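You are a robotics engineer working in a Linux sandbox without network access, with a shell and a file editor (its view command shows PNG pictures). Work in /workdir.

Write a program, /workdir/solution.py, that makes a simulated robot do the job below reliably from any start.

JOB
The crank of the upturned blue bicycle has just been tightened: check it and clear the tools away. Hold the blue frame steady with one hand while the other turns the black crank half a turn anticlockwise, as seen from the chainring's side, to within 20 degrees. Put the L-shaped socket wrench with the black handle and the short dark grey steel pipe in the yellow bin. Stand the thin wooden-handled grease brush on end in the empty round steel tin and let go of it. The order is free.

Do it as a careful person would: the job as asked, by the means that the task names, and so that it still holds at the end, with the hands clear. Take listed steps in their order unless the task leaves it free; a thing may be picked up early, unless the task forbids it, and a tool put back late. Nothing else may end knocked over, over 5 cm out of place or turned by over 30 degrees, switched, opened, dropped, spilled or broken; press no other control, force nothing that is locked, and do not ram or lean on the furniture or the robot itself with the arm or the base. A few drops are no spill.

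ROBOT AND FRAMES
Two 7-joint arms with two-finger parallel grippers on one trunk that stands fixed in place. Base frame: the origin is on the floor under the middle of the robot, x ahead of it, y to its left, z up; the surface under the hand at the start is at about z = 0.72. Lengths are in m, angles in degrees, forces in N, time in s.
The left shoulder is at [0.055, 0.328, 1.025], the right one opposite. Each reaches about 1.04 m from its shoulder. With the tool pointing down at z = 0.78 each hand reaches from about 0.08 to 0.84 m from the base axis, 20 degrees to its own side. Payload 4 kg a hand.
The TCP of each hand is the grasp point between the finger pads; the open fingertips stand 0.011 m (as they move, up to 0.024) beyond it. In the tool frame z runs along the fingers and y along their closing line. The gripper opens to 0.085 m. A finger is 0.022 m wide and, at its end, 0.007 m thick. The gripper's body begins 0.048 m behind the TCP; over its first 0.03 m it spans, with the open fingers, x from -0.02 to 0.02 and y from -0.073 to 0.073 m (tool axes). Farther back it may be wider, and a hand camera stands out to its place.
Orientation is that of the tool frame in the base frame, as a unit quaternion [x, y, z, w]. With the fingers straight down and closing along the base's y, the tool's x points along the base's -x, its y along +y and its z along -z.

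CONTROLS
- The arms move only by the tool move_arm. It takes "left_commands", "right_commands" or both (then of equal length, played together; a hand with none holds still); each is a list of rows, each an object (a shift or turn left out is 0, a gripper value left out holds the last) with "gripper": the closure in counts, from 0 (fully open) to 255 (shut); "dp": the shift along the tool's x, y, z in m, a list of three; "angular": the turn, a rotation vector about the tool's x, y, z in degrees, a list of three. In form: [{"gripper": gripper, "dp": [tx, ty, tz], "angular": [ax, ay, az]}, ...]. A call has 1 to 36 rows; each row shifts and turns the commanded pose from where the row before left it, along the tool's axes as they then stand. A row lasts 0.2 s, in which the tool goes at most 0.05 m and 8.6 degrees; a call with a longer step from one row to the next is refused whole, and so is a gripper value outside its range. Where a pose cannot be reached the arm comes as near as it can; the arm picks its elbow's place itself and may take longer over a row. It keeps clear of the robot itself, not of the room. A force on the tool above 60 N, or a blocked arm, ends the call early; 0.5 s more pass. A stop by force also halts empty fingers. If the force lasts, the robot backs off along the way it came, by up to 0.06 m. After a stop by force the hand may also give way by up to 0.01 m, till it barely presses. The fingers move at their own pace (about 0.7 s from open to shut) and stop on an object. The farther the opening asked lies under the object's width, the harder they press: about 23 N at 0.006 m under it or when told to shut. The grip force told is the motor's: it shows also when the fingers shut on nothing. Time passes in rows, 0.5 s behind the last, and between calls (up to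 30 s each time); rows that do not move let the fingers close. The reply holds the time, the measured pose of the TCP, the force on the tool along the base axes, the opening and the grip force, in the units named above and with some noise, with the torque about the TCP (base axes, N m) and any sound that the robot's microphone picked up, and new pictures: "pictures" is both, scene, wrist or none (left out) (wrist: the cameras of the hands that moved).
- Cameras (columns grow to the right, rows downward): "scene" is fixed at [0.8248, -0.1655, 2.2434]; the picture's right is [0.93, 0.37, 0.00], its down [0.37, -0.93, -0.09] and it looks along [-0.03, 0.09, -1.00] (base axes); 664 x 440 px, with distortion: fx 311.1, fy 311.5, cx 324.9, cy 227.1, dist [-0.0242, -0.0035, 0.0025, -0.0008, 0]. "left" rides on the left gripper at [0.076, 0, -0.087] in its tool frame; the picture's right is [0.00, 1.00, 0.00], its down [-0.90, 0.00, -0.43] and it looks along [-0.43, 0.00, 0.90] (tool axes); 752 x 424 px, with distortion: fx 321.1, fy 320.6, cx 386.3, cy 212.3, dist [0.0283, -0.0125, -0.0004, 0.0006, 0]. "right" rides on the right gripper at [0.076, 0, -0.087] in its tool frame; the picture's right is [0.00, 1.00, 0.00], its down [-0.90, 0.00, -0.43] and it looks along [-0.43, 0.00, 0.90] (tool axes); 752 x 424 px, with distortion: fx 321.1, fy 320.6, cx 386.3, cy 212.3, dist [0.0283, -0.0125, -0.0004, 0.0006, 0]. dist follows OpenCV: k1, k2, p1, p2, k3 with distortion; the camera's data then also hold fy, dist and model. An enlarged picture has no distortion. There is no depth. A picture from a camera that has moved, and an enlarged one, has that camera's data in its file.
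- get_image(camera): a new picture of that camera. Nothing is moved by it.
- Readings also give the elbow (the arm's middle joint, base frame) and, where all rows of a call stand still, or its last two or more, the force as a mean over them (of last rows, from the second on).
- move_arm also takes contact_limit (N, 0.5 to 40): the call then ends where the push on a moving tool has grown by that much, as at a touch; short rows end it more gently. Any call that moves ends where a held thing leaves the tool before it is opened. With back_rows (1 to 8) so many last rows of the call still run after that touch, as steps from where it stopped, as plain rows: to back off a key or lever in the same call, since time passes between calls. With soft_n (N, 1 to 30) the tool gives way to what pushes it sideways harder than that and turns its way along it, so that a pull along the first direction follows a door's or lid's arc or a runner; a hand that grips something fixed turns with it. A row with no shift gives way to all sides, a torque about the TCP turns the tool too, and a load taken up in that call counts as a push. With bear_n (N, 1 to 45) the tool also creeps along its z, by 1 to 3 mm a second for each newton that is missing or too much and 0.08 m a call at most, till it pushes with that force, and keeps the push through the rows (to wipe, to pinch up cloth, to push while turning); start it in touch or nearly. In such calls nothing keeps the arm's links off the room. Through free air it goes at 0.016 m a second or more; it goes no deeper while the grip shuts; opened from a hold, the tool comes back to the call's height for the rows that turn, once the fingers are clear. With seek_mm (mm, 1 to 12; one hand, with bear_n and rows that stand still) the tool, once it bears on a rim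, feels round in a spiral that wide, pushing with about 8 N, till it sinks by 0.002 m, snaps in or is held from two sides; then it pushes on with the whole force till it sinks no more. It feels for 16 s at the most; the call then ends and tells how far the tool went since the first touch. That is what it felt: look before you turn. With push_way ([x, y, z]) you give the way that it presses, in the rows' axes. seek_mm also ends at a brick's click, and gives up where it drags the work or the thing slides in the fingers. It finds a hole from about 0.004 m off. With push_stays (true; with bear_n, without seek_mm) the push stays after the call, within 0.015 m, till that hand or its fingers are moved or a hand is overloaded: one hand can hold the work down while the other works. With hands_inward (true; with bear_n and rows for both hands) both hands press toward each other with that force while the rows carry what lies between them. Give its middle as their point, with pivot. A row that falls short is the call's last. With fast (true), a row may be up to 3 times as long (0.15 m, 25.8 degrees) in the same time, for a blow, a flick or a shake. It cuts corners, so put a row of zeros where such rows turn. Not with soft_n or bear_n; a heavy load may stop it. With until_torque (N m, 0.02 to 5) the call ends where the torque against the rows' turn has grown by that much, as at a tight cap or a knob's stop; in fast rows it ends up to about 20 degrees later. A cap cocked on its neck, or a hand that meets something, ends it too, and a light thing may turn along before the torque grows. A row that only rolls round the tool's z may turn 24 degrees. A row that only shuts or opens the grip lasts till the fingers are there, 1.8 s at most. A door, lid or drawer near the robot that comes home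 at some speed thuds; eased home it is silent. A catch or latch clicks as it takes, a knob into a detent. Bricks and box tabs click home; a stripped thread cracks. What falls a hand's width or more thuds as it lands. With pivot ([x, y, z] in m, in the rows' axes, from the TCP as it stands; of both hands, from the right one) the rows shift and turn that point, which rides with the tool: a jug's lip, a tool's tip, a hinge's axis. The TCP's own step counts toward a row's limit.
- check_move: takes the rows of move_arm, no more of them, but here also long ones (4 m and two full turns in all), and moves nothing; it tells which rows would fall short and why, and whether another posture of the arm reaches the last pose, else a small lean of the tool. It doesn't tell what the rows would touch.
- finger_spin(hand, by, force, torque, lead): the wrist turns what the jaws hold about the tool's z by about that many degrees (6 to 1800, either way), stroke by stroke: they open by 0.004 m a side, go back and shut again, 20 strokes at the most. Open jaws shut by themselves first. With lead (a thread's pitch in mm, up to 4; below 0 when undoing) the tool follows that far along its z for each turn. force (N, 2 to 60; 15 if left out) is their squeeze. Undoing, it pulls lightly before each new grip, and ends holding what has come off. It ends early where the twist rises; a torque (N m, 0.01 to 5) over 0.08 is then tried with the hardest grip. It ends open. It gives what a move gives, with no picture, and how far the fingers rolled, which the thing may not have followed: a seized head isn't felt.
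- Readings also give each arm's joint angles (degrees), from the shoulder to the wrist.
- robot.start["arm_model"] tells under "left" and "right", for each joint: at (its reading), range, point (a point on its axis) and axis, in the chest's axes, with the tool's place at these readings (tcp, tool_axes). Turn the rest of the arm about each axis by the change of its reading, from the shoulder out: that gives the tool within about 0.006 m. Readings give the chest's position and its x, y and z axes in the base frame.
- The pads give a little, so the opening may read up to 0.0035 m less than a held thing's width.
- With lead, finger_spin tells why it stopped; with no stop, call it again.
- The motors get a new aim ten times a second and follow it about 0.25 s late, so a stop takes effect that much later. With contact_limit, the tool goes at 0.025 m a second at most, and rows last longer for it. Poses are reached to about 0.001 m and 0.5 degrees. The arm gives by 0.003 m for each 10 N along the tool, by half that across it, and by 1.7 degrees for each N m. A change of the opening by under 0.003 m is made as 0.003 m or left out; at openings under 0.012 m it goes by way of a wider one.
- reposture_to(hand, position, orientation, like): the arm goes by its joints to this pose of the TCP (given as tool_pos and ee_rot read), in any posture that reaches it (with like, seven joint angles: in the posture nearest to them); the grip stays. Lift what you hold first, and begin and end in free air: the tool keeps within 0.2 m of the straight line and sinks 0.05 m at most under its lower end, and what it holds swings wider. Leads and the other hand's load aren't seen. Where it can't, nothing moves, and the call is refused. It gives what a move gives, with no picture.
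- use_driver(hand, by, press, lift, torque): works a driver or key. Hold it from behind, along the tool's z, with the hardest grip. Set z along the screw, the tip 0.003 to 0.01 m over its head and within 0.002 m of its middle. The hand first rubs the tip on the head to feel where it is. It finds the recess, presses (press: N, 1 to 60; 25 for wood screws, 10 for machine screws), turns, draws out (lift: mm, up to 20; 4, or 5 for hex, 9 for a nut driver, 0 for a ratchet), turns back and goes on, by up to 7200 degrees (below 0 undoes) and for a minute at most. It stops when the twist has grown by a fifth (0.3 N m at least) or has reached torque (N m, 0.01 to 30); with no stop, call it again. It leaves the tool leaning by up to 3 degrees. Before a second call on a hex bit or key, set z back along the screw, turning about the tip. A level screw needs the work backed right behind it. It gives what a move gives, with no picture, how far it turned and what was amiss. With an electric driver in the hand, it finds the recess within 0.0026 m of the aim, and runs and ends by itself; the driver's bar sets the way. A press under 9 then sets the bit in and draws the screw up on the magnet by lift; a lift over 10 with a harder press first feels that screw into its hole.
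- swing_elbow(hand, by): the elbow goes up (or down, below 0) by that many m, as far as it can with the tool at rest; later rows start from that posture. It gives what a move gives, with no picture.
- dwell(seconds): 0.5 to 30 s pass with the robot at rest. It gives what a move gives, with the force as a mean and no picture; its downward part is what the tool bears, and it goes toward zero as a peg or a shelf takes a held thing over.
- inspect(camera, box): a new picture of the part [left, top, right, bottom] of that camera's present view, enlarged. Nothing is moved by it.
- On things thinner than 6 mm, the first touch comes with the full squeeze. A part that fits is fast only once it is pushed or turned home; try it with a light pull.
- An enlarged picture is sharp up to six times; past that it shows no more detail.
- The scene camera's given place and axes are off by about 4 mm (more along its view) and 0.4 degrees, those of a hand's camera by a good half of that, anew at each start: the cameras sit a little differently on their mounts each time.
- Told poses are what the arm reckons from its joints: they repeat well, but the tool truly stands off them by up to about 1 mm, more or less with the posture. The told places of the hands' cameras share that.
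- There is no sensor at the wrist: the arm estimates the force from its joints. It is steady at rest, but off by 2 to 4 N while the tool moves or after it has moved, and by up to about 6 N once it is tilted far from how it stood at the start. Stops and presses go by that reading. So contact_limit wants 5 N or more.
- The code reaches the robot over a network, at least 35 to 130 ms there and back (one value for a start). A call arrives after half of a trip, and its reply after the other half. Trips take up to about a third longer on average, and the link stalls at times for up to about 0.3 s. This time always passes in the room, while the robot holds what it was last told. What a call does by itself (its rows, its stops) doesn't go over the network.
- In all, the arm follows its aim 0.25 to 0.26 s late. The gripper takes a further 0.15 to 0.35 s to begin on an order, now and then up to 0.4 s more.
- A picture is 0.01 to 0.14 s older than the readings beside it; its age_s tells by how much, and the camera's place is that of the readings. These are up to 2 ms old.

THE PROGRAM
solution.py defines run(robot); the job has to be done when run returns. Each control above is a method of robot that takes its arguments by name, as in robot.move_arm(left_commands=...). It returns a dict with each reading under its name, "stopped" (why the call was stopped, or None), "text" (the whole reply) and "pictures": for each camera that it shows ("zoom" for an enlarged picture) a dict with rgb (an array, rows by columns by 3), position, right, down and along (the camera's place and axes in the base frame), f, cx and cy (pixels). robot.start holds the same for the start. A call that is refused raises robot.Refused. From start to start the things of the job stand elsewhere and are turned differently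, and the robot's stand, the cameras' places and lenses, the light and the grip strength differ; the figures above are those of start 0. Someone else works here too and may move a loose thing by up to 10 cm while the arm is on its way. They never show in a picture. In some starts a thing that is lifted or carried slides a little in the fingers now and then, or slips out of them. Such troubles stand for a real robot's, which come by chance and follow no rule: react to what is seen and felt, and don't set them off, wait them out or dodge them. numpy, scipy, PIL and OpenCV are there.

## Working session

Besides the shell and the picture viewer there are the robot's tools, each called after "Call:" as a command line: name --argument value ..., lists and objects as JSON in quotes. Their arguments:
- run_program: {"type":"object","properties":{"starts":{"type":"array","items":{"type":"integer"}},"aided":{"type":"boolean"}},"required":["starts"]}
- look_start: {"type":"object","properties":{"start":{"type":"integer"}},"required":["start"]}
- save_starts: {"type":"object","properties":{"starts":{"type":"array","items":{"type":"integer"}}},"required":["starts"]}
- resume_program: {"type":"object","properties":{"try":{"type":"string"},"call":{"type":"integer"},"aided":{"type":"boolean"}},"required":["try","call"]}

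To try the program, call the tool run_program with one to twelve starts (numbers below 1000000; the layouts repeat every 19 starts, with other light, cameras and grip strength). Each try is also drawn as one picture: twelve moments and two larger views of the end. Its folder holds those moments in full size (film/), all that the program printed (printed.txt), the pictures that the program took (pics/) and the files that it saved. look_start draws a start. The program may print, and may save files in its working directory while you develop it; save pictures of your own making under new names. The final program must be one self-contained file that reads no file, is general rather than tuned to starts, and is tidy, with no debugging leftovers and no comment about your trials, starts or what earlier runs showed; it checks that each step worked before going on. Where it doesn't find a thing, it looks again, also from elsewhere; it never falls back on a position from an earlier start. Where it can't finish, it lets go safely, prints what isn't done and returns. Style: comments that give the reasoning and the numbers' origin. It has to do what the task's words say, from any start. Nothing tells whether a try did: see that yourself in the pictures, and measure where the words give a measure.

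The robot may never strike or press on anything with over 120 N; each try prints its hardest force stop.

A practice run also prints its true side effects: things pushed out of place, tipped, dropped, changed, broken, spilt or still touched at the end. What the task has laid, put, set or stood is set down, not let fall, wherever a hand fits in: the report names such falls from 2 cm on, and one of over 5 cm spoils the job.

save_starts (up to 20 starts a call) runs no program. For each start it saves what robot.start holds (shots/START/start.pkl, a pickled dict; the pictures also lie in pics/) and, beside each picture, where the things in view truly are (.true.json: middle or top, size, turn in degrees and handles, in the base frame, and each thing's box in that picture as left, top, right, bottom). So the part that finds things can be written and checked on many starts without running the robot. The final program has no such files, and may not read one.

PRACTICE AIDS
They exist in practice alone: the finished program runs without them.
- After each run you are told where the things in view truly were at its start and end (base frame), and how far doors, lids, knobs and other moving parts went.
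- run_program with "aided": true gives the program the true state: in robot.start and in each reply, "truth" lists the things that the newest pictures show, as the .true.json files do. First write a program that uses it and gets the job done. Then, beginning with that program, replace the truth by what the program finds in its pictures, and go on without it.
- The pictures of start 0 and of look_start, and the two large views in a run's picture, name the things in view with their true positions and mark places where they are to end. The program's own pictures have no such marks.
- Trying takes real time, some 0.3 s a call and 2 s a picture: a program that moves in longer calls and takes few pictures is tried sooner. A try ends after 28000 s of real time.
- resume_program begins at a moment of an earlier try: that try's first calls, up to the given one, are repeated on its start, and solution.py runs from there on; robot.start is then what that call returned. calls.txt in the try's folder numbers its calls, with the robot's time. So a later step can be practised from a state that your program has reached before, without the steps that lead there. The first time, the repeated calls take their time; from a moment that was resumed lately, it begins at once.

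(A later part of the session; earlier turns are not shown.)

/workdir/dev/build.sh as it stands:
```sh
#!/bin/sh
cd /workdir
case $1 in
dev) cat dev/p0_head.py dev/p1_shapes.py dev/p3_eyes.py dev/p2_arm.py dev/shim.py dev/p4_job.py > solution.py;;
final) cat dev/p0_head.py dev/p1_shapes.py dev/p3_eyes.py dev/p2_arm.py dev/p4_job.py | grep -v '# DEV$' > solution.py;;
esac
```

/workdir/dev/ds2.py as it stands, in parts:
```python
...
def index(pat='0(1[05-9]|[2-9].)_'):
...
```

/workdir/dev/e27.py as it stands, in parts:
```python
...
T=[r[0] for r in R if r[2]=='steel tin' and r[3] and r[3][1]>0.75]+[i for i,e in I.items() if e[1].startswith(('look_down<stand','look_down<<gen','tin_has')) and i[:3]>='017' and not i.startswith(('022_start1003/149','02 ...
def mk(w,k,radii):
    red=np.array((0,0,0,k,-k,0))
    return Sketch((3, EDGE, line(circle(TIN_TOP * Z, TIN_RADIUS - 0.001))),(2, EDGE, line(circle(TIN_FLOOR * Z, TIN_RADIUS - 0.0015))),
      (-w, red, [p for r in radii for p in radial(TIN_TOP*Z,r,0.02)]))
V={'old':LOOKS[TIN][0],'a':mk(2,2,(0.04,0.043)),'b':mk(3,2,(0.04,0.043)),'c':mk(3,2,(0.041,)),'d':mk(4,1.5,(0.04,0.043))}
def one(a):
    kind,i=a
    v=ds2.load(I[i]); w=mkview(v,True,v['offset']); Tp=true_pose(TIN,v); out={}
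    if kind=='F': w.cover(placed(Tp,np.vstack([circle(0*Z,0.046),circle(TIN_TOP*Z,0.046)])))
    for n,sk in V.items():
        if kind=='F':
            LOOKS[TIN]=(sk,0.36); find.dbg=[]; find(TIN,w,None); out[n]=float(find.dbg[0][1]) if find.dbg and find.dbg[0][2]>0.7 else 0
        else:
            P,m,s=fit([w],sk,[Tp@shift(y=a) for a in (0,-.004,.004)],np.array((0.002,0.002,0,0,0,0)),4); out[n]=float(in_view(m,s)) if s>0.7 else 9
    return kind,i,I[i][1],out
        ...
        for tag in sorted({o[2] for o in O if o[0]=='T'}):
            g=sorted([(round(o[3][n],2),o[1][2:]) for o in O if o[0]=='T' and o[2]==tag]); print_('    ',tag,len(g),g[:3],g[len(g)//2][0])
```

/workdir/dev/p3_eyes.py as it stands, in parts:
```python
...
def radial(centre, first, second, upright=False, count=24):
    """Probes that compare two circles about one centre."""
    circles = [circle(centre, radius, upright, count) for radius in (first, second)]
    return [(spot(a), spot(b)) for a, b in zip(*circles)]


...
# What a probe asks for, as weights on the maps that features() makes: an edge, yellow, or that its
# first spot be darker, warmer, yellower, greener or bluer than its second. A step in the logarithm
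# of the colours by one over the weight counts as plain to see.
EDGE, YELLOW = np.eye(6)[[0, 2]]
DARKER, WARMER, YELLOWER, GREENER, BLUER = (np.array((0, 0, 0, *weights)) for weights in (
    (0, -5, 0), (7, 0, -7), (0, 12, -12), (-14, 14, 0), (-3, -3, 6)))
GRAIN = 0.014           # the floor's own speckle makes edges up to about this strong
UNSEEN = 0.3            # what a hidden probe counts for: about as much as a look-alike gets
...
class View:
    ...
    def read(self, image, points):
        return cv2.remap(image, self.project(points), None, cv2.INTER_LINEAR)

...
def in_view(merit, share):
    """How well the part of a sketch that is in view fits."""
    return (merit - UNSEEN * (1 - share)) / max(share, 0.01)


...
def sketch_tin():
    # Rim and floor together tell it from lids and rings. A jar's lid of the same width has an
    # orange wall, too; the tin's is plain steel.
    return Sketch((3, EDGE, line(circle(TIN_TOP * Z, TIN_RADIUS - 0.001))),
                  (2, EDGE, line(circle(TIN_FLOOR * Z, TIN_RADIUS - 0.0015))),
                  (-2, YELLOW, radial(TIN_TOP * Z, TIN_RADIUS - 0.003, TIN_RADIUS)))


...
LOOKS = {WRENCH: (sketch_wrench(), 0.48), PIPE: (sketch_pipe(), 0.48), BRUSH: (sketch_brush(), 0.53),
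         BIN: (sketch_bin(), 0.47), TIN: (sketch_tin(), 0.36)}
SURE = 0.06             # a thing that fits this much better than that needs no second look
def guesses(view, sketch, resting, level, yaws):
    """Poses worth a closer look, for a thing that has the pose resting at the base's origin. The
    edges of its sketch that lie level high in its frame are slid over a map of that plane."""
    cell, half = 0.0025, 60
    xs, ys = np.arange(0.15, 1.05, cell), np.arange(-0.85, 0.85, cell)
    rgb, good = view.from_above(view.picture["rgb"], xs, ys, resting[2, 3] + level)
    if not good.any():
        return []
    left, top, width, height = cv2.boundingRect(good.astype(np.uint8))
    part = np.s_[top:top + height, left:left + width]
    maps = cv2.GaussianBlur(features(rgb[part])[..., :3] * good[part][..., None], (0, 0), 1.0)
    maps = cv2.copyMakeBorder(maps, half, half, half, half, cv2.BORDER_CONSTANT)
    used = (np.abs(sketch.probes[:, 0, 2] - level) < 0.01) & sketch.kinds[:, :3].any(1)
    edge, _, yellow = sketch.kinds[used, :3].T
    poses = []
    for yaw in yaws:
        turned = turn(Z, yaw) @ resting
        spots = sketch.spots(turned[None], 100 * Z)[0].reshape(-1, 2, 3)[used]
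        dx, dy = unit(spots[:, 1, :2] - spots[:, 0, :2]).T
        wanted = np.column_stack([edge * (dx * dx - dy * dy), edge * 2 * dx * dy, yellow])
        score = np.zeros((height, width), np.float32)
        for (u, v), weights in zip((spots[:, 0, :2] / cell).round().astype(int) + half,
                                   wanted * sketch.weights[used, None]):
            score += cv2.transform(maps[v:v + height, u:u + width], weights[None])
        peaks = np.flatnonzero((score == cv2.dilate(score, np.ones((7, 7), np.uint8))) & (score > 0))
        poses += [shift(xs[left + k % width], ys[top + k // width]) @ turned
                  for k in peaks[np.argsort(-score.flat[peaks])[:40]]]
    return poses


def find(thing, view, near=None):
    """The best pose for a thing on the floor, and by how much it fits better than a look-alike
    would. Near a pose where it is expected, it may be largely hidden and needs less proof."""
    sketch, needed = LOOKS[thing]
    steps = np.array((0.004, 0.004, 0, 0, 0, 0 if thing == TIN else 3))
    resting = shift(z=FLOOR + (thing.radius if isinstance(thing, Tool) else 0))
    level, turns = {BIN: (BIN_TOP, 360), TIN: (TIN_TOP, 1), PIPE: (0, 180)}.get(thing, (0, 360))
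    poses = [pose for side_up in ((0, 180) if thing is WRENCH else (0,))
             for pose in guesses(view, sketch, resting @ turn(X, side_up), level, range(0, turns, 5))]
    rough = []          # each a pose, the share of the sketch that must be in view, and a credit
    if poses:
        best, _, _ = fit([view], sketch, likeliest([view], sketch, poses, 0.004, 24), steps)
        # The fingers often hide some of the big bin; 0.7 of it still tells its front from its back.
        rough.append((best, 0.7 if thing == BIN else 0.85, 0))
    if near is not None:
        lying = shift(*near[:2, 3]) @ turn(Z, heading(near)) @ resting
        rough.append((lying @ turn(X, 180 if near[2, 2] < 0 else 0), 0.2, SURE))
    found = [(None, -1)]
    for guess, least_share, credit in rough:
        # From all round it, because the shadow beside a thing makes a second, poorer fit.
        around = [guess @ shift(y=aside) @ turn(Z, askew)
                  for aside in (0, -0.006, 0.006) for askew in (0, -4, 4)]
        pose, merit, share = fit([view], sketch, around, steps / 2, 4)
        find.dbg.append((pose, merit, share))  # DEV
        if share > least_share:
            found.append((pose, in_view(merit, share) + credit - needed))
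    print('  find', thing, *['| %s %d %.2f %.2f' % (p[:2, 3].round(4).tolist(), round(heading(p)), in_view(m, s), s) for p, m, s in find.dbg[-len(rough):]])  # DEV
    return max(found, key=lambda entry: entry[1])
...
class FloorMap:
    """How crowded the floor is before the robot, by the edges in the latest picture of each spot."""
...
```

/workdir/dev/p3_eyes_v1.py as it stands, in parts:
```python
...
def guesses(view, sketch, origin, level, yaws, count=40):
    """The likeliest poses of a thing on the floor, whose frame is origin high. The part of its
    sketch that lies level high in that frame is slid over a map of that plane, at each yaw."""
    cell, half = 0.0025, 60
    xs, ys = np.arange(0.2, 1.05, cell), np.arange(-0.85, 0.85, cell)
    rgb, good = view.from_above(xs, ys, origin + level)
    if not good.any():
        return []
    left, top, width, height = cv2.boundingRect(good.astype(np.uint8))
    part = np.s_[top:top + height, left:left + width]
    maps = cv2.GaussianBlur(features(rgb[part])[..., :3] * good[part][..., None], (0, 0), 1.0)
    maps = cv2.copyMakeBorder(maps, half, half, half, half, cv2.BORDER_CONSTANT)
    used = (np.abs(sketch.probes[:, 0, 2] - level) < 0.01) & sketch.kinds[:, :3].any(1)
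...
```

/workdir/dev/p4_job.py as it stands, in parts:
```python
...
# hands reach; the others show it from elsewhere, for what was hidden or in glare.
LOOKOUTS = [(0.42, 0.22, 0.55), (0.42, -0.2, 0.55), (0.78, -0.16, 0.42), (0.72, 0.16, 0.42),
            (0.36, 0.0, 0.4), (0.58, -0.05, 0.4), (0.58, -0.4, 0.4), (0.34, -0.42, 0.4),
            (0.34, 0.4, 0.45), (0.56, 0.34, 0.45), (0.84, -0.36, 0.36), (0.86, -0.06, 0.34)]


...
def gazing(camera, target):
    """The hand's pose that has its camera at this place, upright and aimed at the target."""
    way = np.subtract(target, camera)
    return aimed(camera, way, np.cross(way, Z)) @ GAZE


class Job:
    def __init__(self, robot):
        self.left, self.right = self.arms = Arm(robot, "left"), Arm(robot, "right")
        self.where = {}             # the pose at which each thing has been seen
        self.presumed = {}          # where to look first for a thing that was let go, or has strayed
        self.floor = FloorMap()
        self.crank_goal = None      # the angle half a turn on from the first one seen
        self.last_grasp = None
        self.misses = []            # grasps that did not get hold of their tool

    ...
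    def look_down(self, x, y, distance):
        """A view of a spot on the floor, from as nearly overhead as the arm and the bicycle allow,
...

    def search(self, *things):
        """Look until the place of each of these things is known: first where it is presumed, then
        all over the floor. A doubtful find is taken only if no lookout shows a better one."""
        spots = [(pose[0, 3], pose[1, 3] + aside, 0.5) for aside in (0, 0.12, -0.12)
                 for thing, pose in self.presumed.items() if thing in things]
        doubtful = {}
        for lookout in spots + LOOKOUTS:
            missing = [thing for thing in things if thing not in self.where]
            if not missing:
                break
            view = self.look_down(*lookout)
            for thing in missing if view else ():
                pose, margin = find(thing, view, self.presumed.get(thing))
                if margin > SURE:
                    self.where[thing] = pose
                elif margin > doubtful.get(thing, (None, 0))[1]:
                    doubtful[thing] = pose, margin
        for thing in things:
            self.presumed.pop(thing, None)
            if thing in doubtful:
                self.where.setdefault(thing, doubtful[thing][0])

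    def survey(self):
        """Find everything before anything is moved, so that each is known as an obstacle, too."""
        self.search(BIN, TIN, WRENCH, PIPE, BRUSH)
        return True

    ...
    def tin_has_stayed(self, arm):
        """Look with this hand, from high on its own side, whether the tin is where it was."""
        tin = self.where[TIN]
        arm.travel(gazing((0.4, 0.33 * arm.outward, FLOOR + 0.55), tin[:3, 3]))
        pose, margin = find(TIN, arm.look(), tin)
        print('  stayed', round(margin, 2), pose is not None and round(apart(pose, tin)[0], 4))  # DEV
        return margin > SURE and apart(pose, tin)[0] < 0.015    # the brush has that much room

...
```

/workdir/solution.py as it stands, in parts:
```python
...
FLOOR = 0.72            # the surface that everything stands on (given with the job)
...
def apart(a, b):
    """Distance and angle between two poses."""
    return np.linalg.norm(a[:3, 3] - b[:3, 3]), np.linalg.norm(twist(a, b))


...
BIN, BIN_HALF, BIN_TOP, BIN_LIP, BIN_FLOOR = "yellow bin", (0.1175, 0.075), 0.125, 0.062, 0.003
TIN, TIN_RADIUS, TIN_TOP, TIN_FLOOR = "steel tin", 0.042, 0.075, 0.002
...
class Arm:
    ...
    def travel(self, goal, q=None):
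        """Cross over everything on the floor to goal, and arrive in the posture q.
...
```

```bash
cd /workdir/dev; sed -i "s/^def mk(w,k,radii):/def mk(w,k,radii,o):/; s/radial(TIN_TOP\*Z,r,0.02)/radial(TIN_TOP*Z,r,o)/; s/^V=.*/V={'a':mk(2.5,2,(0.041,),0.03),'b':mk(2.5,2,(0.041,),0.052),'c':mk(3,2,(0.0415,),0.033),'d':mk(3,2,(0.04,0.043),0.052)}/; s/if s>0.7 else 9/if s>0.5 else 9; out[n+'s']=float(s)/; s/g\[len(g)\/\/2\]\[0\])/g[len(g)\/\/2][0],np.percentile([o[3][n+'s'] for o in O if o[0]=='T' and o[2]==tag],[5,50]).round(2))/" e27.py; python3 e27.py
```

```text
a F [0.35, 0.3, 0.28, 0.27, 0, 0]
     look_down<<genexpr> 92 [(0.35, '1_start81/044'), (0.39, '0_start81/061'), (0.4, '2_start1002/036')] 0.46 [1. 1.]
     look_down<search 101 [(0.43, '7_start6/008'), (0.45, '7_start6/009'), (0.45, '8_start14/009')] 0.52 [0.82 1.  ]
     look_down<stand_in_tin 50 [(0.44, '9_start34/030'), (0.46, '7_start7/026'), (0.5, '0_start76/060')] 0.67 [0.66 0.68]
     tin_has_stayed<stand_in_tin 4 [(0.32, '2_start1002/032'), (0.39, '2_start1001/030'), (0.39, '2_start1005/032')] 0.39 [1. 1.]
     watch<take 8 [(0.4, '9_start28/023'), (0.42, '7_start9/021'), (0.42, '9_start28/022')] 0.46 [0.8  0.99]
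b F [0.35, 0.28, 0.28, 0.27, 0.26, 0]
     look_down<<genexpr> 92 [(0.33, '1_start81/044'), (0.37, '0_start81/061'), (0.37, '9_start41/035')] 0.46 [1. 1.]
     look_down<search 101 [(0.45, '1_start67/037'), (0.45, '1_start88/052'), (0.45, '1_start88/058')] 0.54 [0.79 1.  ]
     look_down<stand_in_tin 50 [(0.42, '9_start34/030'), (0.47, '7_start7/026'), (0.48, '0_start76/060')] 0.65 [0.7  0.71]
     tin_has_stayed<stand_in_tin 4 [(0.35, '2_start1002/032'), (0.39, '2_start1001/030'), (0.4, '2_start1005/032')] 0.4 [1. 1.]
     watch<take 8 [(0.42, '1_start88/053'), (0.43, '9_start28/023'), (0.45, '1_start88/059')] 0.48 [0.78 0.95]
c F [0.3, 0.3, 0.28, 0.25, 0, 0]
     look_down<<genexpr> 92 [(0.35, '1_start81/044'), (0.39, '0_start81/061'), (0.39, '8_start14/029')] 0.45 [1. 1.]
     look_down<search 101 [(0.43, '7_start6/008'), (0.44, '8_start14/009'), (0.45, '1_start67/037')] 0.52 [0.81 1.  ]
     look_down<stand_in_tin 50 [(0.42, '9_start34/030'), (0.45, '7_start7/026'), (0.47, '0_start95/044')] 0.67 [0.68 0.7 ]
     tin_has_stayed<stand_in_tin 4 [(0.31, '2_start1002/032'), (0.39, '2_start1001/030'), (0.4, '2_start1005/032')] 0.4 [1. 1.]
     watch<take 8 [(0.4, '9_start28/023'), (0.41, '9_start28/022'), (0.42, '7_start9/021')] 0.45 [0.8  0.98]
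d F [0.31, 0.28, 0.26, 0, 0, 0]
     look_down<<genexpr> 92 [(0.32, '1_start81/044'), (0.36, '0_start81/061'), (0.36, '9_start41/035')] 0.46 [1. 1.]
     look_down<search 101 [(0.44, '1_start67/037'), (0.45, '1_start88/052'), (0.45, '1_start88/058')] 0.54 [0.78 1.  ]
     look_down<stand_in_tin 50 [(0.41, '9_start34/030'), (0.47, '7_start7/026'), (0.48, '0_start76/060')] 0.65 [0.69 0.72]
     tin_has_stayed<stand_in_tin 4 [(0.35, '2_start1002/032'), (0.39, '2_start1001/030'), (0.4, '2_start1005/032')] 0.4 [1. 1.]
     watch<take 8 [(0.42, '1_start88/053'), (0.43, '9_start28/023'), (0.45, '1_start88/059')] 0.48 [0.77 0.94]
```

```bash
cd /workdir/dev; python3 - <<'E'
def rep(f,a,b):
    s=open(f).read(); assert s.count(a)==1,(f,a,s.count(a)); open(f,'w').write(s.replace(a,b))
rep('p3_eyes.py',"""# first spot be darker, warmer, yellower, greener or bluer than its second. A step in the logarithm
# of the colours by one over the weight counts as plain to see.
EDGE, YELLOW = np.eye(6)[[0, 2]]
DARKER, WARMER, YELLOWER, GREENER, BLUER = (np.array((0, 0, 0, *weights)) for weights in (
    (0, -5, 0), (7, 0, -7), (0, 12, -12), (-14, 14, 0), (-3, -3, 6)))
""","""# first spot be darker, warmer, redder, yellower, greener or bluer than its second. A step in the
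# logarithm of the colours by one over the weight counts as plain to see.
EDGE, YELLOW = np.eye(6)[[0, 2]]
DARKER, WARMER, REDDER, YELLOWER, GREENER, BLUER = (np.array((0, 0, 0, *weights)) for weights in (
    (0, -5, 0), (7, 0, -7), (2, -2, 0), (0, 12, -12), (-14, 14, 0), (-3, -3, 6)))
""")
rep('p3_eyes.py',"""(-2, YELLOW, radial(TIN_TOP * Z, TIN_RADIUS - 0.003, TIN_RADIUS)))""","""(-3, REDDER, radial(TIN_TOP * Z, TIN_RADIUS - 0.0005, TIN_RADIUS - 0.009)))""")
rep('p3_eyes.py',"""(sketch_tin(), 0.36)""","""(sketch_tin(), 0.33)""")
rep('p3_eyes.py',"""np.arange(0.15, 1.05, cell)""","""np.arange(0.2, 1.05, cell)""")
rep('p3_eyes.py',"""        # The fingers often hide some of the big bin; 0.7 of it still tells its front from its back.
        rough.append((best, 0.7 if thing == BIN else 0.85, 0))
""","""        # Only both its ends tell a tool from other bars; bin and tin may be hidden a little more.
        rough.append((best, 0.85 if isinstance(thing, Tool) else 0.7, 0))
""")
rep('p3_eyes.py',"""        if share > least_share:
            found.append((pose, in_view(merit, share) + credit - needed))
""","""        found.append((pose, in_view(merit, share) + credit - needed if share > least_share
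                      else min(merit - needed, 0)))
""")
rep('p3_eyes.py',"""    would. Near a pose where it is expected, it may be largely hidden and needs less proof.\"\"\"""","""    would; that is 0 at most if too little of it shows. Near a pose where it is expected, it may be
    largely hidden and needs less proof.\"\"\"""")
s=open('p4_job.py').read()
a=s.index("    def search(self"); b=s.index("    def survey(self")
s=s[:a]+'''    def lookouts(self, things, leads):
        """Where to look for these things, in turn: where they are presumed, then all over the floor.
        Meanwhile leads fills with the finds that were not sure, as (margin, thing, pose)."""
        for aside, thing in itertools.product((0, 0.12, -0.12), things):
            if thing in self.presumed and thing not in self.where:
                yield *self.presumed[thing][:2, 3] + (0, aside), 0.5
        followed = []
        for group in LOOKOUTS:
            for x, y, distance in group:
                yield *self.stray + (x, y), distance
            # The best leads get a close look: that shows edges which glare or shade had wiped out.
            for _ in range(3):
                fresh = [(margin, thing, pose) for margin, thing, pose in leads if thing not in self.where
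                         and all(apart(pose, other)[0] > 0.04 for other in followed)]
                if fresh:
                    _, thing, pose = max(fresh, key=lambda lead: lead[0])
                    followed.append(pose)
                    yield *pose[:2, 3] + self.stray / 2, 0.5 if thing == BIN else 0.28

    def search(self, *things):
        """Look until the place of each of these things is known. A doubtful find is taken only if
        no lookout shows a better one."""
        leads = []
        for lookout in self.lookouts(things, leads):
            missing = [thing for thing in things if thing not in self.where]
            if not missing:
                break
            view = self.look_down(*lookout)
            for thing in missing if view else ():
                pose, margin = find(thing, view, self.presumed.get(thing))
                if margin > SURE:
                    self.where[thing] = pose
                elif pose is not None:
                    leads.append((margin, thing, pose))
        else:
            self.stray = self.chance.uniform(-0.06, 0.06, 2)        # the next search gets new views
        for margin, thing, pose in sorted(leads, key=lambda lead: -lead[0]):
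            if margin > 0:
                self.where.setdefault(thing, pose)
        for thing in things:
            self.presumed.pop(thing, None)

'''+s[b:]
open('p4_job.py','w').write(s)
rep('p4_job.py',"""LOOKOUTS = [(0.42, 0.22, 0.55), (0.42, -0.2, 0.55), (0.78, -0.16, 0.42), (0.72, 0.16, 0.42),
            (0.36, 0.0, 0.4), (0.58, -0.05, 0.4), (0.58, -0.4, 0.4), (0.34, -0.42, 0.4),
            (0.34, 0.4, 0.45), (0.56, 0.34, 0.45), (0.84, -0.36, 0.36), (0.86, -0.06, 0.34)]
""","""LOOKOUTS = [[(0.42, 0.22, 0.55), (0.42, -0.2, 0.55), (0.78, -0.16, 0.42), (0.72, 0.16, 0.42)],
            [(0.36, 0.0, 0.4), (0.58, -0.05, 0.4), (0.58, -0.4, 0.4), (0.34, -0.42, 0.4)],
            [(0.34, 0.4, 0.45), (0.56, 0.34, 0.45), (0.84, -0.36, 0.36), (0.86, -0.06, 0.34)]]
""")
rep('p4_job.py',"""        self.floor = FloorMap()
""","""        self.stray = np.zeros(2)    # how far the lookouts are shifted
        self.chance = np.random.default_rng(0)
        self.floor = FloorMap()
""")
rep('p4_job.py',"""        \"\"\"Look with this hand, from high on its own side, whether the tin is where it was.\"\"\"
        tin = self.where[TIN]
        arm.travel(gazing((0.4, 0.33 * arm.outward, FLOOR + 0.55), tin[:3, 3]))
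""","""        \"\"\"Look with this hand whether the tin is where it was: from its own side, and slantwise,
        to see under the hand that holds the brush.\"\"\"
        tin = self.where[TIN]
        out = np.clip(arm.outward * tin[1, 3] + 0.4, 0.33, 0.65)
        arm.travel(gazing((0.4, out * arm.outward, FLOOR + 0.5), tin[:3, 3]))
""")
E
sh build.sh dev; cd ..; python3 -c "import ast;ast.parse(open('solution.py').read())"; sed -n '/^def find(/,/^find.dbg/p' dev/p3_eyes.py
```

```text
def find(thing, view, near=None):
    """The best pose for a thing on the floor, and by how much it fits better than a look-alike
    would; that is 0 at most if too little of it shows. Near a pose where it is expected, it may be
    largely hidden and needs less proof."""
    sketch, needed = LOOKS[thing]
    steps = np.array((0.004, 0.004, 0, 0, 0, 0 if thing == TIN else 3))
    resting = shift(z=FLOOR + (thing.radius if isinstance(thing, Tool) else 0))
    level, turns = {BIN: (BIN_TOP, 360), TIN: (TIN_TOP, 1), PIPE: (0, 180)}.get(thing, (0, 360))
    poses = [pose for side_up in ((0, 180) if thing is WRENCH else (0,))
             for pose in guesses(view, sketch, resting @ turn(X, side_up), level, range(0, turns, 5))]
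    rough = []          # each a pose, the share of the sketch that must be in view, and a credit
    if poses:
        best, _, _ = fit([view], sketch, likeliest([view], sketch, poses, 0.004, 24), steps)
        # Only both its ends tell a tool from other bars; bin and tin may be hidden a little more.
        rough.append((best, 0.85 if isinstance(thing, Tool) else 0.7, 0))
    if near is not None:
        lying = shift(*near[:2, 3]) @ turn(Z, heading(near)) @ resting
        rough.append((lying @ turn(X, 180 if near[2, 2] < 0 else 0), 0.2, SURE))
    found = [(None, -1)]
    for guess, least_share, credit in rough:
        # From all round it, because the shadow beside a thing makes a second, poorer fit.
        around = [guess @ shift(y=aside) @ turn(Z, askew)
                  for aside in (0, -0.006, 0.006) for askew in (0, -4, 4)]
        pose, merit, share = fit([view], sketch, around, steps / 2, 4)
        find.dbg.append((pose, merit, share))  # DEV
        found.append((pose, in_view(merit, share) + credit - needed if share > least_share
                      else min(merit - needed, 0)))
    print('  find', thing, *['| %s %d %.2f %.2f' % (p[:2, 3].round(4).tolist(), round(heading(p)), in_view(m, s), s) for p, m, s in find.dbg[-len(rough):]])  # DEV
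    return max(found, key=lambda entry: entry[1])
find.dbg = []  # DEV
```

Call:
run_program --starts '[1003,1006,1007,1008,1009,1010]'

```text
start 1003: the program ran to its end; ended at 1354 s after 673 calls; force stops 0; side effects: none; picture: runs/023_start1003/film.png
truly, at the start (base frame, m): bicycle frame middle [0.969, 0.11, 1.018], turned -90.0 degrees; crank middle [0.914, 0.061, 1.289], turned to -0.5 degrees (shut 0.0, open 360.0); socket wrench middle [0.753, -0.122, 0.73], turned -168.0 degrees; spares bin middle [0.413, 0.33, 0.782], turned -86.0 degrees; steel pipe middle [0.797, -0.184, 0.732], turned -157.0 degrees; grease brush middle [0.473, -0.053, 0.727], turned -89.0 degrees; open tin middle [0.376, -0.363, 0.757], turned 178.0 degrees
truly, at the end (base frame, m): bicycle frame middle [0.969, 0.11, 1.018], turned -90.0 degrees; crank middle [0.91, 0.083, 1.278], turned to 180.3 degrees (shut 0.0, open 360.0); socket wrench middle [0.408, 0.336, 0.734], turned 4.0 degrees; spares bin middle [0.413, 0.33, 0.782], turned -86.0 degrees; steel pipe middle [0.398, 0.33, 0.746], turned -176.0 degrees; grease brush middle [0.533, -0.102, 0.726], turned 30.0 degrees; open tin middle [0.373, -0.372, 0.757], turned 176.0 degrees; black bicycle middle [0.516, 0.876, 1.161], turned -90.0 degrees; pedal middle [0.363, -0.741, 0.73], turned -10.0 degrees
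truly, parts that move: crank turns from 0 (shut) to 360 (open) degrees: -0.5 at the start, -1.4 to 180.3 on the way, 180.3 at the end; chain turns from -100 (shut) to 100 (open) degrees: 8.6 at the start, -3.6 to 8.6 on the way, -3.6 at the end; chain turns from -100 (shut) to 100 (open) degrees: 4.4 at the start, 4.4 to 4.6 on the way, 4.6 at the end; chain turns from -100 (shut) to 100 (open) degrees: 8.6 at the start, 8.6 to 8.8 on the way, 8.8 at the end; rear derailleur turns from -14 (shut) to 14 (open) degrees: -0.4 at the start, -1 to -0.4 on the way, -1 at the end; chain turns from -100 (shut) to 100 (open) degrees: -7.9 at the start, -7.9 to -7.4 on the way, -7.4 at the end; chain turns from -100 (shut) to 100 (open) degrees: 13.7 at the start, 13.7 to 13.7 on the way, 13.7 at the end; chain turns from -100 (shut) to 100 (open) degrees: 3.9 at the start, 3.6 to 3.9 on the way, 3.6 at the end
Looking again: the steel pipe is nowhere to be seen.
Looking again: the steel pipe is nowhere to be seen.
Looking again: a place is out of the right arm's reach.
Looking again: the grease brush left the fingers.
Looking again: a place is out of the right arm's reach.
Looking again: a place is out of the right arm's reach.
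Looking again: the grease brush left the fingers.
Looking again: a place is out of the right arm's reach.
Looking again: a place is out of the right arm's reach.
Looking again: a place is out of the right arm's reach.
Looking again: a place is out of the right arm's reach.
Looking again: a place is out of the right arm's reach.
Not done: standing the brush in the tin.

start 1006: the program ran to its end; ended at 395 s after 163 calls; force stops 0; side effects: none; picture: runs/023_start1006/film.png
truly, at the start (base frame, m): bicycle frame middle [0.969, 0.11, 1.018], turned -90.0 degrees; crank middle [0.914, 0.061, 1.289], turned to -0.5 degrees (shut 0.0, open 360.0); socket wrench middle [0.753, -0.122, 0.73], turned -168.0 degrees; spares bin middle [0.311, 0.254, 0.782], turned 19.0 degrees; steel pipe middle [0.797, -0.184, 0.732], turned -157.0 degrees; grease brush middle [0.37, 0.027, 0.727], turned 120.0 degrees; open tin middle [0.525, -0.145, 0.757], turned 103.0 degrees
truly, at the end (base frame, m): bicycle frame middle [0.97, 0.11, 1.018], turned -90.0 degrees; crank middle [0.911, 0.083, 1.278], turned to 179.0 degrees (shut 0.0, open 360.0); socket wrench middle [0.292, 0.256, 0.734], turned -71.0 degrees; spares bin middle [0.311, 0.254, 0.782], turned 19.0 degrees; steel pipe middle [0.281, 0.231, 0.736], turned -72.0 degrees; grease brush middle [0.546, -0.173, 0.806], turned 122.0 degrees; open tin middle [0.526, -0.146, 0.757], turned 103.0 degrees; black bicycle middle [0.516, 0.876, 1.161], turned -90.0 degrees; pedal middle [0.363, -0.741, 0.73], turned -10.0 degrees
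truly, parts that move: crank turns from 0 (shut) to 360 (open) degrees: -0.5 at the start, -1.4 to 179 on the way, 179 at the end; chain turns from -100 (shut) to 100 (open) degrees: 8.6 at the start, 4.6 to 8.6 on the way, 4.6 at the end; chain turns from -100 (shut) to 100 (open) degrees: 4.4 at the start, 4.4 to 4.5 on the way, 4.5 at the end; chain turns from -100 (shut) to 100 (open) degrees: 8.6 at the start, 8.6 to 8.8 on the way, 8.8 at the end; rear derailleur turns from -14 (shut) to 14 (open) degrees: -0.4 at the start, -1 to -0.4 on the way, -1 at the end; chain turns from -100 (shut) to 100 (open) degrees: -7.9 at the start, -7.9 to -7.9 on the way, -7.9 at the end; chain turns from -100 (shut) to 100 (open) degrees: 13.7 at the start, 13.7 to 13.7 on the way, 13.7 at the end; chain turns from -100 (shut) to 100 (open) degrees: 3.9 at the start, 3.9 to 3.9 on the way, 3.9 at the end
Each step is seen to be done.

start 1007: the program ran to its end; ended at 352 s after 149 calls; force stops 0; side effects: none; picture: runs/023_start1007/film.png
truly, at the start (base frame, m): bicycle frame middle [0.969, 0.11, 1.018], turned -90.0 degrees; crank middle [0.914, 0.061, 1.289], turned to -0.5 degrees (shut 0.0, open 360.0); socket wrench middle [0.753, -0.122, 0.73], turned -168.0 degrees; spares bin middle [0.363, 0.399, 0.782], turned -156.0 degrees; steel pipe middle [0.797, -0.184, 0.732], turned -157.0 degrees; grease brush middle [0.515, -0.037, 0.727], turned 100.0 degrees; open tin middle [0.406, -0.388, 0.757], turned 108.0 degrees
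truly, at the end (base frame, m): bicycle frame middle [0.97, 0.11, 1.018], turned -90.0 degrees; crank middle [0.91, 0.083, 1.278], turned to 179.1 degrees (shut 0.0, open 360.0); socket wrench middle [0.351, 0.395, 0.734], turned -66.0 degrees; spares bin middle [0.363, 0.399, 0.782], turned -156.0 degrees; steel pipe middle [0.415, 0.417, 0.736], turned -65.0 degrees; grease brush middle [0.401, -0.423, 0.806], turned 76.0 degrees; open tin middle [0.406, -0.389, 0.757], turned 106.0 degrees; black bicycle middle [0.516, 0.876, 1.161], turned -90.0 degrees; pedal middle [0.363, -0.741, 0.73], turned -10.0 degrees
truly, parts that move: crank turns from 0 (shut) to 360 (open) degrees: -0.5 at the start, -1.4 to 179.1 on the way, 179.1 at the end; chain turns from -100 (shut) to 100 (open) degrees: 8.6 at the start, -1.6 to 8.6 on the way, -1.6 at the end; chain turns from -100 (shut) to 100 (open) degrees: 4.4 at the start, 4.4 to 4.6 on the way, 4.6 at the end; chain turns from -100 (shut) to 100 (open) degrees: 8.6 at the start, 8.6 to 8.8 on the way, 8.8 at the end; rear derailleur turns from -14 (shut) to 14 (open) degrees: -0.4 at the start, -1 to -0.4 on the way, -1 at the end; chain turns from -100 (shut) to 100 (open) degrees: -7.9 at the start, -7.9 to -7.9 on the way, -7.9 at the end; chain turns from -100 (shut) to 100 (open) degrees: 13.7 at the start, 13.7 to 13.7 on the way, 13.7 at the end; chain turns from -100 (shut) to 100 (open) degrees: 3.9 at the start, 3.6 to 3.9 on the way, 3.6 at the end
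Each step is seen to be done.

start 1008: the program ran to its end; ended at 1100 s after 527 calls; force stops 0; side effects: none; picture: runs/023_start1008/film.png
truly, at the start (base frame, m): bicycle frame middle [0.969, 0.11, 1.018], turned -90.0 degrees; crank middle [0.914, 0.061, 1.289], turned to -0.5 degrees (shut 0.0, open 360.0); socket wrench middle [0.753, -0.122, 0.73], turned -168.0 degrees; spares bin middle [0.447, 0.428, 0.782], turned 165.0 degrees; steel pipe middle [0.797, -0.184, 0.732], turned -157.0 degrees; grease brush middle [0.496, -0.09, 0.727], turned -147.0 degrees; open tin middle [0.304, -0.306, 0.757], turned -25.0 degrees
truly, at the end (base frame, m): bicycle frame middle [0.969, 0.11, 1.018], turned -90.0 degrees; crank middle [0.91, 0.083, 1.278], turned to 180.7 degrees (shut 0.0, open 360.0); socket wrench middle [0.436, 0.438, 0.734], turned -107.0 degrees; spares bin middle [0.447, 0.428, 0.782], turned 165.0 degrees; steel pipe middle [0.41, 0.439, 0.747], turned -108.0 degrees; grease brush middle [0.56, -0.025, 0.726], turned 30.0 degrees; open tin middle [0.302, -0.312, 0.757], turned -29.0 degrees; black bicycle middle [0.516, 0.876, 1.161], turned -90.0 degrees; pedal middle [0.363, -0.741, 0.73], turned -10.0 degrees
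truly, parts that move: crank turns from 0 (shut) to 360 (open) degrees: -0.5 at the start, -1.4 to 180.7 on the way, 180.7 at the end; chain turns from -100 (shut) to 100 (open) degrees: 8.6 at the start, -9.1 to 8.6 on the way, -9.1 at the end; chain turns from -100 (shut) to 100 (open) degrees: 4.4 at the start, 4.4 to 4.6 on the way, 4.6 at the end; chain turns from -100 (shut) to 100 (open) degrees: 8.6 at the start, 8.6 to 8.8 on the way, 8.8 at the end; rear derailleur turns from -14 (shut) to 14 (open) degrees: -0.4 at the start, -1 to -0.4 on the way, -1 at the end; chain turns from -100 (shut) to 100 (open) degrees: -7.9 at the start, -7.9 to -7.4 on the way, -7.4 at the end; chain turns from -100 (shut) to 100 (open) degrees: 13.7 at the start, 13.7 to 13.7 on the way, 13.7 at the end; chain turns from -100 (shut) to 100 (open) degrees: 3.9 at the start, 3.9 to 3.9 on the way, 3.9 at the end
Looking again: the fingers met something beside the steel pipe.
Looking again: the fingers met something beside the steel pipe.
Looking again: the fingers met something beside the steel pipe.
Looking again: a place is out of the right arm's reach.
Looking again: a place is out of the right arm's reach.
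Looking again: a place is out of the right arm's reach.
Looking again: the grease brush is no longer where it was.
Looking again: a place is out of the right arm's reach.
Looking again: a place is out of the right arm's reach.
Looking again: a place is out of the right arm's reach.
Looking again: a place is out of the right arm's reach.
Looking again: a place is out of the right arm's reach.
Looking again: a place is out of the right arm's reach.
Not done: standing the brush in the tin.

start 1009: the program ran to its end; ended at 354 s after 155 calls; force stops 0; side effects: none; picture: runs/023_start1009/film.png
truly, at the start (base frame, m): bicycle frame middle [0.969, 0.06, 1.018], turned -90.0 degrees; crank middle [0.914, 0.011, 1.289], turned to -0.5 degrees (shut 0.0, open 360.0); socket wrench middle [0.753, -0.172, 0.73], turned -168.0 degrees; spares bin middle [0.375, 0.339, 0.782], turned 88.0 degrees; steel pipe middle [0.797, -0.234, 0.732], turned -157.0 degrees; grease brush middle [0.34, -0.021, 0.727], turned 85.0 degrees; open tin middle [0.561, -0.169, 0.757], turned -4.0 degrees
truly, at the end (base frame, m): bicycle frame middle [0.969, 0.06, 1.018], turned -90.0 degrees; crank middle [0.91, 0.033, 1.278], turned to 180.9 degrees (shut 0.0, open 360.0); socket wrench middle [0.376, 0.34, 0.734], turned -2.0 degrees; spares bin middle [0.375, 0.339, 0.782], turned 88.0 degrees; steel pipe middle [0.365, 0.347, 0.746], turned 176.0 degrees; grease brush middle [0.55, -0.203, 0.806], turned 78.0 degrees; open tin middle [0.561, -0.17, 0.757], turned -5.0 degrees; black bicycle middle [0.516, 0.826, 1.161], turned -90.0 degrees
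truly, parts that move: crank turns from 0 (shut) to 360 (open) degrees: -0.5 at the start, -0.9 to 180.9 on the way, 180.9 at the end; lower fork legs slides from 0 (shut) to 35 (open) mm: 0.5 at the start, 0.4 to 0.5 on the way, 0.4 at the end; rear derailleur turns from -14 (shut) to 14 (open) degrees: -0.4 at the start, -0.4 to -0.4 on the way, -0.4 at the end; chain turns from -100 (shut) to 100 (open) degrees: 13.7 at the start, 13.7 to 13.7 on the way, 13.7 at the end; chain turns from -100 (shut) to 100 (open) degrees: 4.4 at the start, 4.4 to 4.5 on the way, 4.5 at the end; chain turns from -100 (shut) to 100 (open) degrees: 3.9 at the start, 3.6 to 3.9 on the way, 3.6 at the end; chain turns from -100 (shut) to 100 (open) degrees: -7.9 at the start, -7.9 to -7.9 on the way, -7.9 at the end; chain turns from -100 (shut) to 100 (open) degrees: -3.3 at the start, -3.8 to -3.3 on the way, -3.8 at the end
Each step is seen to be done.

start 1010: the program ran to its end; ended at 895 s after 409 calls; force stops 0; side effects: none; picture: runs/023_start1010/film.png
truly, at the start (base frame, m): bicycle frame middle [0.969, 0.06, 1.018], turned -90.0 degrees; crank middle [0.914, 0.011, 1.289], turned to -0.5 degrees (shut 0.0, open 360.0); socket wrench middle [0.753, -0.172, 0.73], turned -168.0 degrees; spares bin middle [0.332, 0.256, 0.782], turned 101.0 degrees; steel pipe middle [0.797, -0.234, 0.732], turned -157.0 degrees; grease brush middle [0.389, 0.02, 0.727], turned -177.0 degrees; open tin middle [0.426, -0.352, 0.757], turned -159.0 degrees
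truly, at the end (base frame, m): bicycle frame middle [0.969, 0.06, 1.018], turned -90.0 degrees; crank middle [0.91, 0.032, 1.277], turned to 182.2 degrees (shut 0.0, open 360.0); socket wrench middle [0.329, 0.27, 0.734], turned -169.0 degrees; spares bin middle [0.332, 0.256, 0.782], turned 101.0 degrees; steel pipe middle [0.328, 0.306, 0.748], turned 15.0 degrees; grease brush middle [0.39, 0.009, 0.726], turned 60.0 degrees; open tin middle [0.423, -0.356, 0.757], turned -159.0 degrees; black bicycle middle [0.516, 0.826, 1.161], turned -90.0 degrees
truly, parts that move: crank turns from 0 (shut) to 360 (open) degrees: -0.5 at the start, -0.9 to 182.2 on the way, 182.2 at the end; lower fork legs slides from 0 (shut) to 35 (open) mm: 0.5 at the start, 0.4 to 0.5 on the way, 0.4 at the end; rear derailleur turns from -14 (shut) to 14 (open) degrees: -0.4 at the start, -0.9 to -0.4 on the way, -0.9 at the end; chain turns from -100 (shut) to 100 (open) degrees: 13.7 at the start, 13.7 to 13.7 on the way, 13.7 at the end; chain turns from -100 (shut) to 100 (open) degrees: 3.9 at the start, 3.7 to 3.9 on the way, 3.7 at the end; chain turns from -100 (shut) to 100 (open) degrees: -7.9 at the start, -7.9 to -7.9 on the way, -7.9 at the end; chain turns from -100 (shut) to 100 (open) degrees: 4.4 at the start, 4.4 to 4.5 on the way, 4.5 at the end; chain turns from -100 (shut) to 100 (open) degrees: -7.2 at the start, -7.3 to -7.2 on the way, -7.3 at the end
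Looking again: the grease brush left the fingers.
Looking again: a place is out of the right arm's reach.
Looking again: the grease brush left the fingers.
Looking again: the grease brush left the fingers.
Looking again: a place is out of the right arm's reach.
Looking again: the grease brush left the fingers.
Looking again: the grease brush left the fingers.
Looking again: a place is out of the right arm's reach.
Looking again: the grease brush left the fingers.
Looking again: the brush met something over the tin's floor.
Not done: standing the brush in the tin.
```

```bash
cd /workdir; echo 1003; grep "view\|steel pipe" runs/023_start1003/log.txt | grep -v "hold" | awk '/view/{v=$2;next}{print v,$0}' | sed -n 1,52p | cut -c1-100; echo 1008; grep -B4 "met something beside" runs/023_start1008/log.txt | cut -c1-150; grep "plan steel" runs/023_start1008/log.txt
```

```text
1003
7   find steel pipe | [0.6081, -0.2585] 12 0.43 0.38
8   find steel pipe | [0.5615, 0.3289] 75 0.46 0.56
9   find steel pipe | [0.7989, -0.1842] 23 0.44 1.00
10   find steel pipe | [0.7511, -0.1672] 14 0.36 0.94
11   find steel pipe | [0.6982, -0.4176] 144 0.42 0.59
12   find steel pipe | [0.7112, -0.464] 145 0.51 0.43
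13   find steel pipe | [0.3834, 0.3758] 4 0.47 0.51
14   find steel pipe | [0.542, 0.339] 94 0.47 0.71
15   find steel pipe | [0.7246, -0.6268] 46 0.50 0.54
16   find steel pipe | [0.4525, -0.0826] 90 0.33 0.80
17   find steel pipe | [0.5793, -0.3719] 27 0.39 0.30
18   find steel pipe | [0.7969, -0.1838] 23 0.65 0.57
19   find steel pipe | [0.4298, 0.4192] 3 0.36 0.83
20   find steel pipe | [0.5422, 0.3378] 93 0.40 1.00
21   find steel pipe | [0.7976, -0.1825] 22 0.58 0.76
22   find steel pipe | [0.7992, -0.1851] 23 0.58 0.60
23   find steel pipe | [0.7973, -0.184] 23 0.77 0.64
24   find steel pipe | [0.5693, -0.368] 3 0.46 0.67
25   find steel pipe | [0.613, -0.2756] 11 0.45 0.78
32   find steel pipe | [0.6385, 0.5901] 17 0.39 0.83
33   find steel pipe | [0.6114, -0.2712] 12 0.39 0.72
34   find steel pipe | [0.7577, 0.2899] 165 0.58 0.42
35   find steel pipe | [0.4562, 0.2427] 3 0.36 0.83
36   find steel pipe | [0.5543, 0.336] 94 0.39 0.79
37   find steel pipe | [0.3862, 0.2334] 3 0.39 0.76
38   find steel pipe | [0.2165, -0.0622] 91 0.72 0.37
39   find steel pipe | [0.6599, -0.8197] -176 0.44 0.64
40   find steel pipe | [0.453, -0.0833] 91 0.34 0.76
41   find steel pipe | [0.3137, 0.1667] 172 0.51 0.13
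42   find steel pipe | [0.6233, -0.6148] 146 0.37 0.62
43   find steel pipe | [0.4177, 0.3655] 6 0.43 0.98
44   find steel pipe | [0.3233, 0.3447] 93 0.40 1.00
45   find steel pipe | [0.7972, -0.1852] 23 0.65 0.72
46   find steel pipe | [0.8061, -0.1827] 23 0.46 0.78
47   find steel pipe | [0.7206, -0.47] 144 0.53 0.47
48   find steel pipe | [0.7971, -0.1828] 25 0.47 0.47
48 Looking again: the steel pipe is nowhere to be seen.
49   find steel pipe | [0.4171, 0.3667] 6 0.36 1.00
50   find steel pipe | [0.6121, -0.3636] 4 0.44 0.46
51   find steel pipe | [0.466, 0.2238] 4 0.43 0.57
52   find steel pipe | [0.6378, 0.5917] 14 0.38 0.59
53   find steel pipe | [0.7027, -0.4621] 146 0.42 0.45
54   find steel pipe | [0.3796, 0.3752] 4 0.48 0.18
55   find steel pipe | [0.2143, 0.2607] 91 0.62 0.30
56   find steel pipe | [0.7022, -0.4603] 145 0.50 0.45
57   find steel pipe | [0.4531, -0.7886] 162 0.52 0.18
58   find steel pipe | [0.5576, -0.2935] 9 0.43 0.47
59   find steel pipe | [0.6177, -0.2753] 9 0.48 0.59
60   find steel pipe | [0.3152, 0.3083] 93 0.39 1.00
61   find steel pipe | [0.2138, -0.1413] 90 0.64 0.31
62   find steel pipe | [0.9447, -0.2707] 152 0.40 0.48
63   find steel pipe | [0.7071, -0.4597] 145 0.42 0.54
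1008
  view 17 watch<take cpu 24
  find steel pipe | [0.7974, -0.1844] 22 0.75 0.92 | [0.7976, -0.1844] 22 0.75 0.92
   #89 t=236 move r n=1 cl [0.7729, -0.1949, 0.7874] q 6 56 -5 73 -5 26 19 F [-0.6, 1.0, 1.1] o 0.038 0.1 
   #90 t=238 move r n=2 cl [0.7898, -0.1872, 0.7523] q 6 61 -5 68 -5 25 18 F [-0.8, 0.8, 2.4] o 0.038 0.1 stopped in row 2 (right hand): the force on 
Looking again: the fingers met something beside the steel pipe.
--
  view 20 watch<take cpu 28
  find steel pipe | [0.7977, -0.184] 22 0.77 0.92 | [0.7978, -0.1841] 22 0.77 0.92
   #106 t=266 move r n=1 cl [0.7729, -0.1949, 0.7857] q 5 56 -5 72 -5 27 19 F [-0.5, 1.4, 2.5] o 0.0376 0.1 
   #107 t=268 move r n=2 cl [0.7881, -0.1882, 0.7509] q 6 61 -5 68 -4 26 18 F [-0.9, 0.4, 1.3] o 0.0376 0.0 stopped in row 2 (right hand): the force o
Looking again: the fingers met something beside the steel pipe.
--
  view 23 watch<take cpu 35
  find steel pipe | [0.7974, -0.1839] 23 0.75 0.92 | [0.7974, -0.1837] 23 0.74 0.92
   #121 t=293 move r n=1 cl [0.7874, -0.188, 0.7901] q 10 67 -1 40 -2 63 13 F [-0.1, 1.8, 1.2] o 0.0372 0.1 
   #122 t=296 move r n=2 cl [0.794, -0.1848, 0.7528] q 10 71 -1 38 -2 61 13 F [-0.5, 1.1, 1.3] o 0.0372 0.0 stopped in row 2 (right hand): the force o
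Looking again: the fingers met something beside the steel pipe.
  plan steel pipe place_in_bin right 4.25 [[0.899, -0.0, 0.438], [-0.0, 0.0, 0.016]]
  plan steel pipe place_in_bin right 5.23 [[0.899, -0.0, 0.438], [-0.0, 0.0, 0.016]]
  plan steel pipe place_in_bin None inf None
  plan steel pipe place_on_floor right 2.43 [[0.985, -0.0, 0.174], [0.0, 0.0, 0.013]]
  plan steel pipe place_in_bin None inf None
  plan steel pipe place_on_floor right 2.93 [[0.985, 0.0, 0.174], [0.03, 0.0, 0.019]]
  plan steel pipe place_in_bin left 0.7 [[-0.985, 0.0, -0.174], [-0.0, 0.0, 0.013]]
```

```bash
cd /workdir; grep "plan grease\|Looking\|left the tool\|hold grease\|stayed\|carry " runs/023_start1010/log.txt | cut -c1-140 | tail -62
```

```text
  carry 0.0043 0.2
  carry 0.0 0.0
  carry 0.0035 0.1
  carry 0.001 0.0
  plan grease brush place_in_tin left 0.54 [[0.927, -0.0, 0.375], [0.032, -0.0, 0.036]]
  hold grease brush 0.0 0.63 0.63
   #121 t=301 move l n=23 [0.4068, -0.1585, 0.9336] q 53 47 1 56 -5 80 47 F [0.1, 2.2, -0.1] o 0.0 28.4 stopped in row 13 (left hand): the h
Looking again: the grease brush left the fingers.
  plan grease brush place_in_tin left 0.2 [[0.866, -0.0, 0.5], [0.03, -0.0, 0.042]]
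  hold grease brush 0.0 0.53 0.53
  hold grease brush 0.0 0.57 0.57
  hold grease brush 0.0 0.55 0.55
  carry 0.0 0.0
Looking again: a place is out of the right arm's reach.
  plan grease brush place_in_tin left 0.1 [[0.866, 0.0, 0.5], [0.03, 0.0, 0.042]]
   #182 t=422 move l n=4 [0.3871, -0.0151, 0.788] q 79 54 30 87 3 58 -120 F [-0.5, 1.7, -2.0] o 0.0 26.0 stopped in row 4 (left hand): the h
Looking again: the grease brush left the fingers.
  plan grease brush place_in_tin left 0.11 [[0.866, -0.0, 0.5], [0.03, 0.0, 0.042]]
  hold grease brush 0.003 0.62 0.41
   #203 t=459 move l n=15 [0.3814, -0.1134, 0.9485] q 77 44 23 67 7 79 -94 F [-2.0, 1.5, -0.3] o 0.0 27.1 stopped in row 5 (left hand): the 
Looking again: the grease brush left the fingers.
  plan grease brush place_in_tin left 0.08 [[0.866, -0.0, 0.5], [0.03, -0.0, 0.042]]
  hold grease brush 0.0 0.63 0.63
  hold grease brush 0.0 0.54 0.54
  hold grease brush 0.0 0.58 0.58
  carry 0.0 0.0
Looking again: a place is out of the right arm's reach.
  plan grease brush place_in_tin left 0.1 [[0.866, 0.0, 0.5], [0.03, 0.0, 0.042]]
  hold grease brush 0.001 0.54 0.47
   #263 t=580 move l n=15 [0.3882, -0.2559, 0.949] q 71 51 10 47 7 77 -56 F [-0.4, 2.7, -0.5] o 0.0 27.9 stopped in row 13 (left hand): the 
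Looking again: the grease brush left the fingers.
  plan grease brush place_in_tin left 0.07 [[0.866, -0.0, 0.5], [0.03, 0.0, 0.042]]
  hold grease brush 0.001 0.64 0.6
   #289 t=632 move l n=4 [0.3823, -0.2376, 0.8697] q 83 55 21 61 14 63 -90 F [-2.4, 0.3, 0.1] o 0.0 28.4 stopped in row 3 (left hand): the h
Looking again: the grease brush left the fingers.
  plan grease brush place_in_tin left 0.07 [[0.866, -0.0, 0.5], [0.03, -0.0, 0.042]]
  hold grease brush 0.0 0.64 0.64
  hold grease brush 0.0 0.56 0.56
  hold grease brush 0.001 0.57 0.54
  carry 0.001 0.0
Looking again: a place is out of the right arm's reach.
  plan grease brush place_in_tin left 0.13 [[0.866, -0.0, 0.5], [0.03, 0.0, 0.042]]
   #357 t=783 move l n=4 [0.3622, -0.0422, 0.7882] q 82 55 29 84 2 61 -122 F [-1.0, 0.9, -2.3] o 0.0 26.6 stopped in row 4 (left hand): the 
Looking again: the grease brush left the fingers.
  plan grease brush place_in_tin left 0.2 [[0.866, 0.0, 0.5], [0.03, 0.0, 0.042]]
  hold grease brush -0.014 0.54 -0.13
  hold grease brush 0.0 0.44 0.44
  hold grease brush 0.0 0.42 0.42
  carry 0.0 0.0
Looking again: the brush met something over the tin's floor.
  hold grease brush 0.005 0.43 0.09
```

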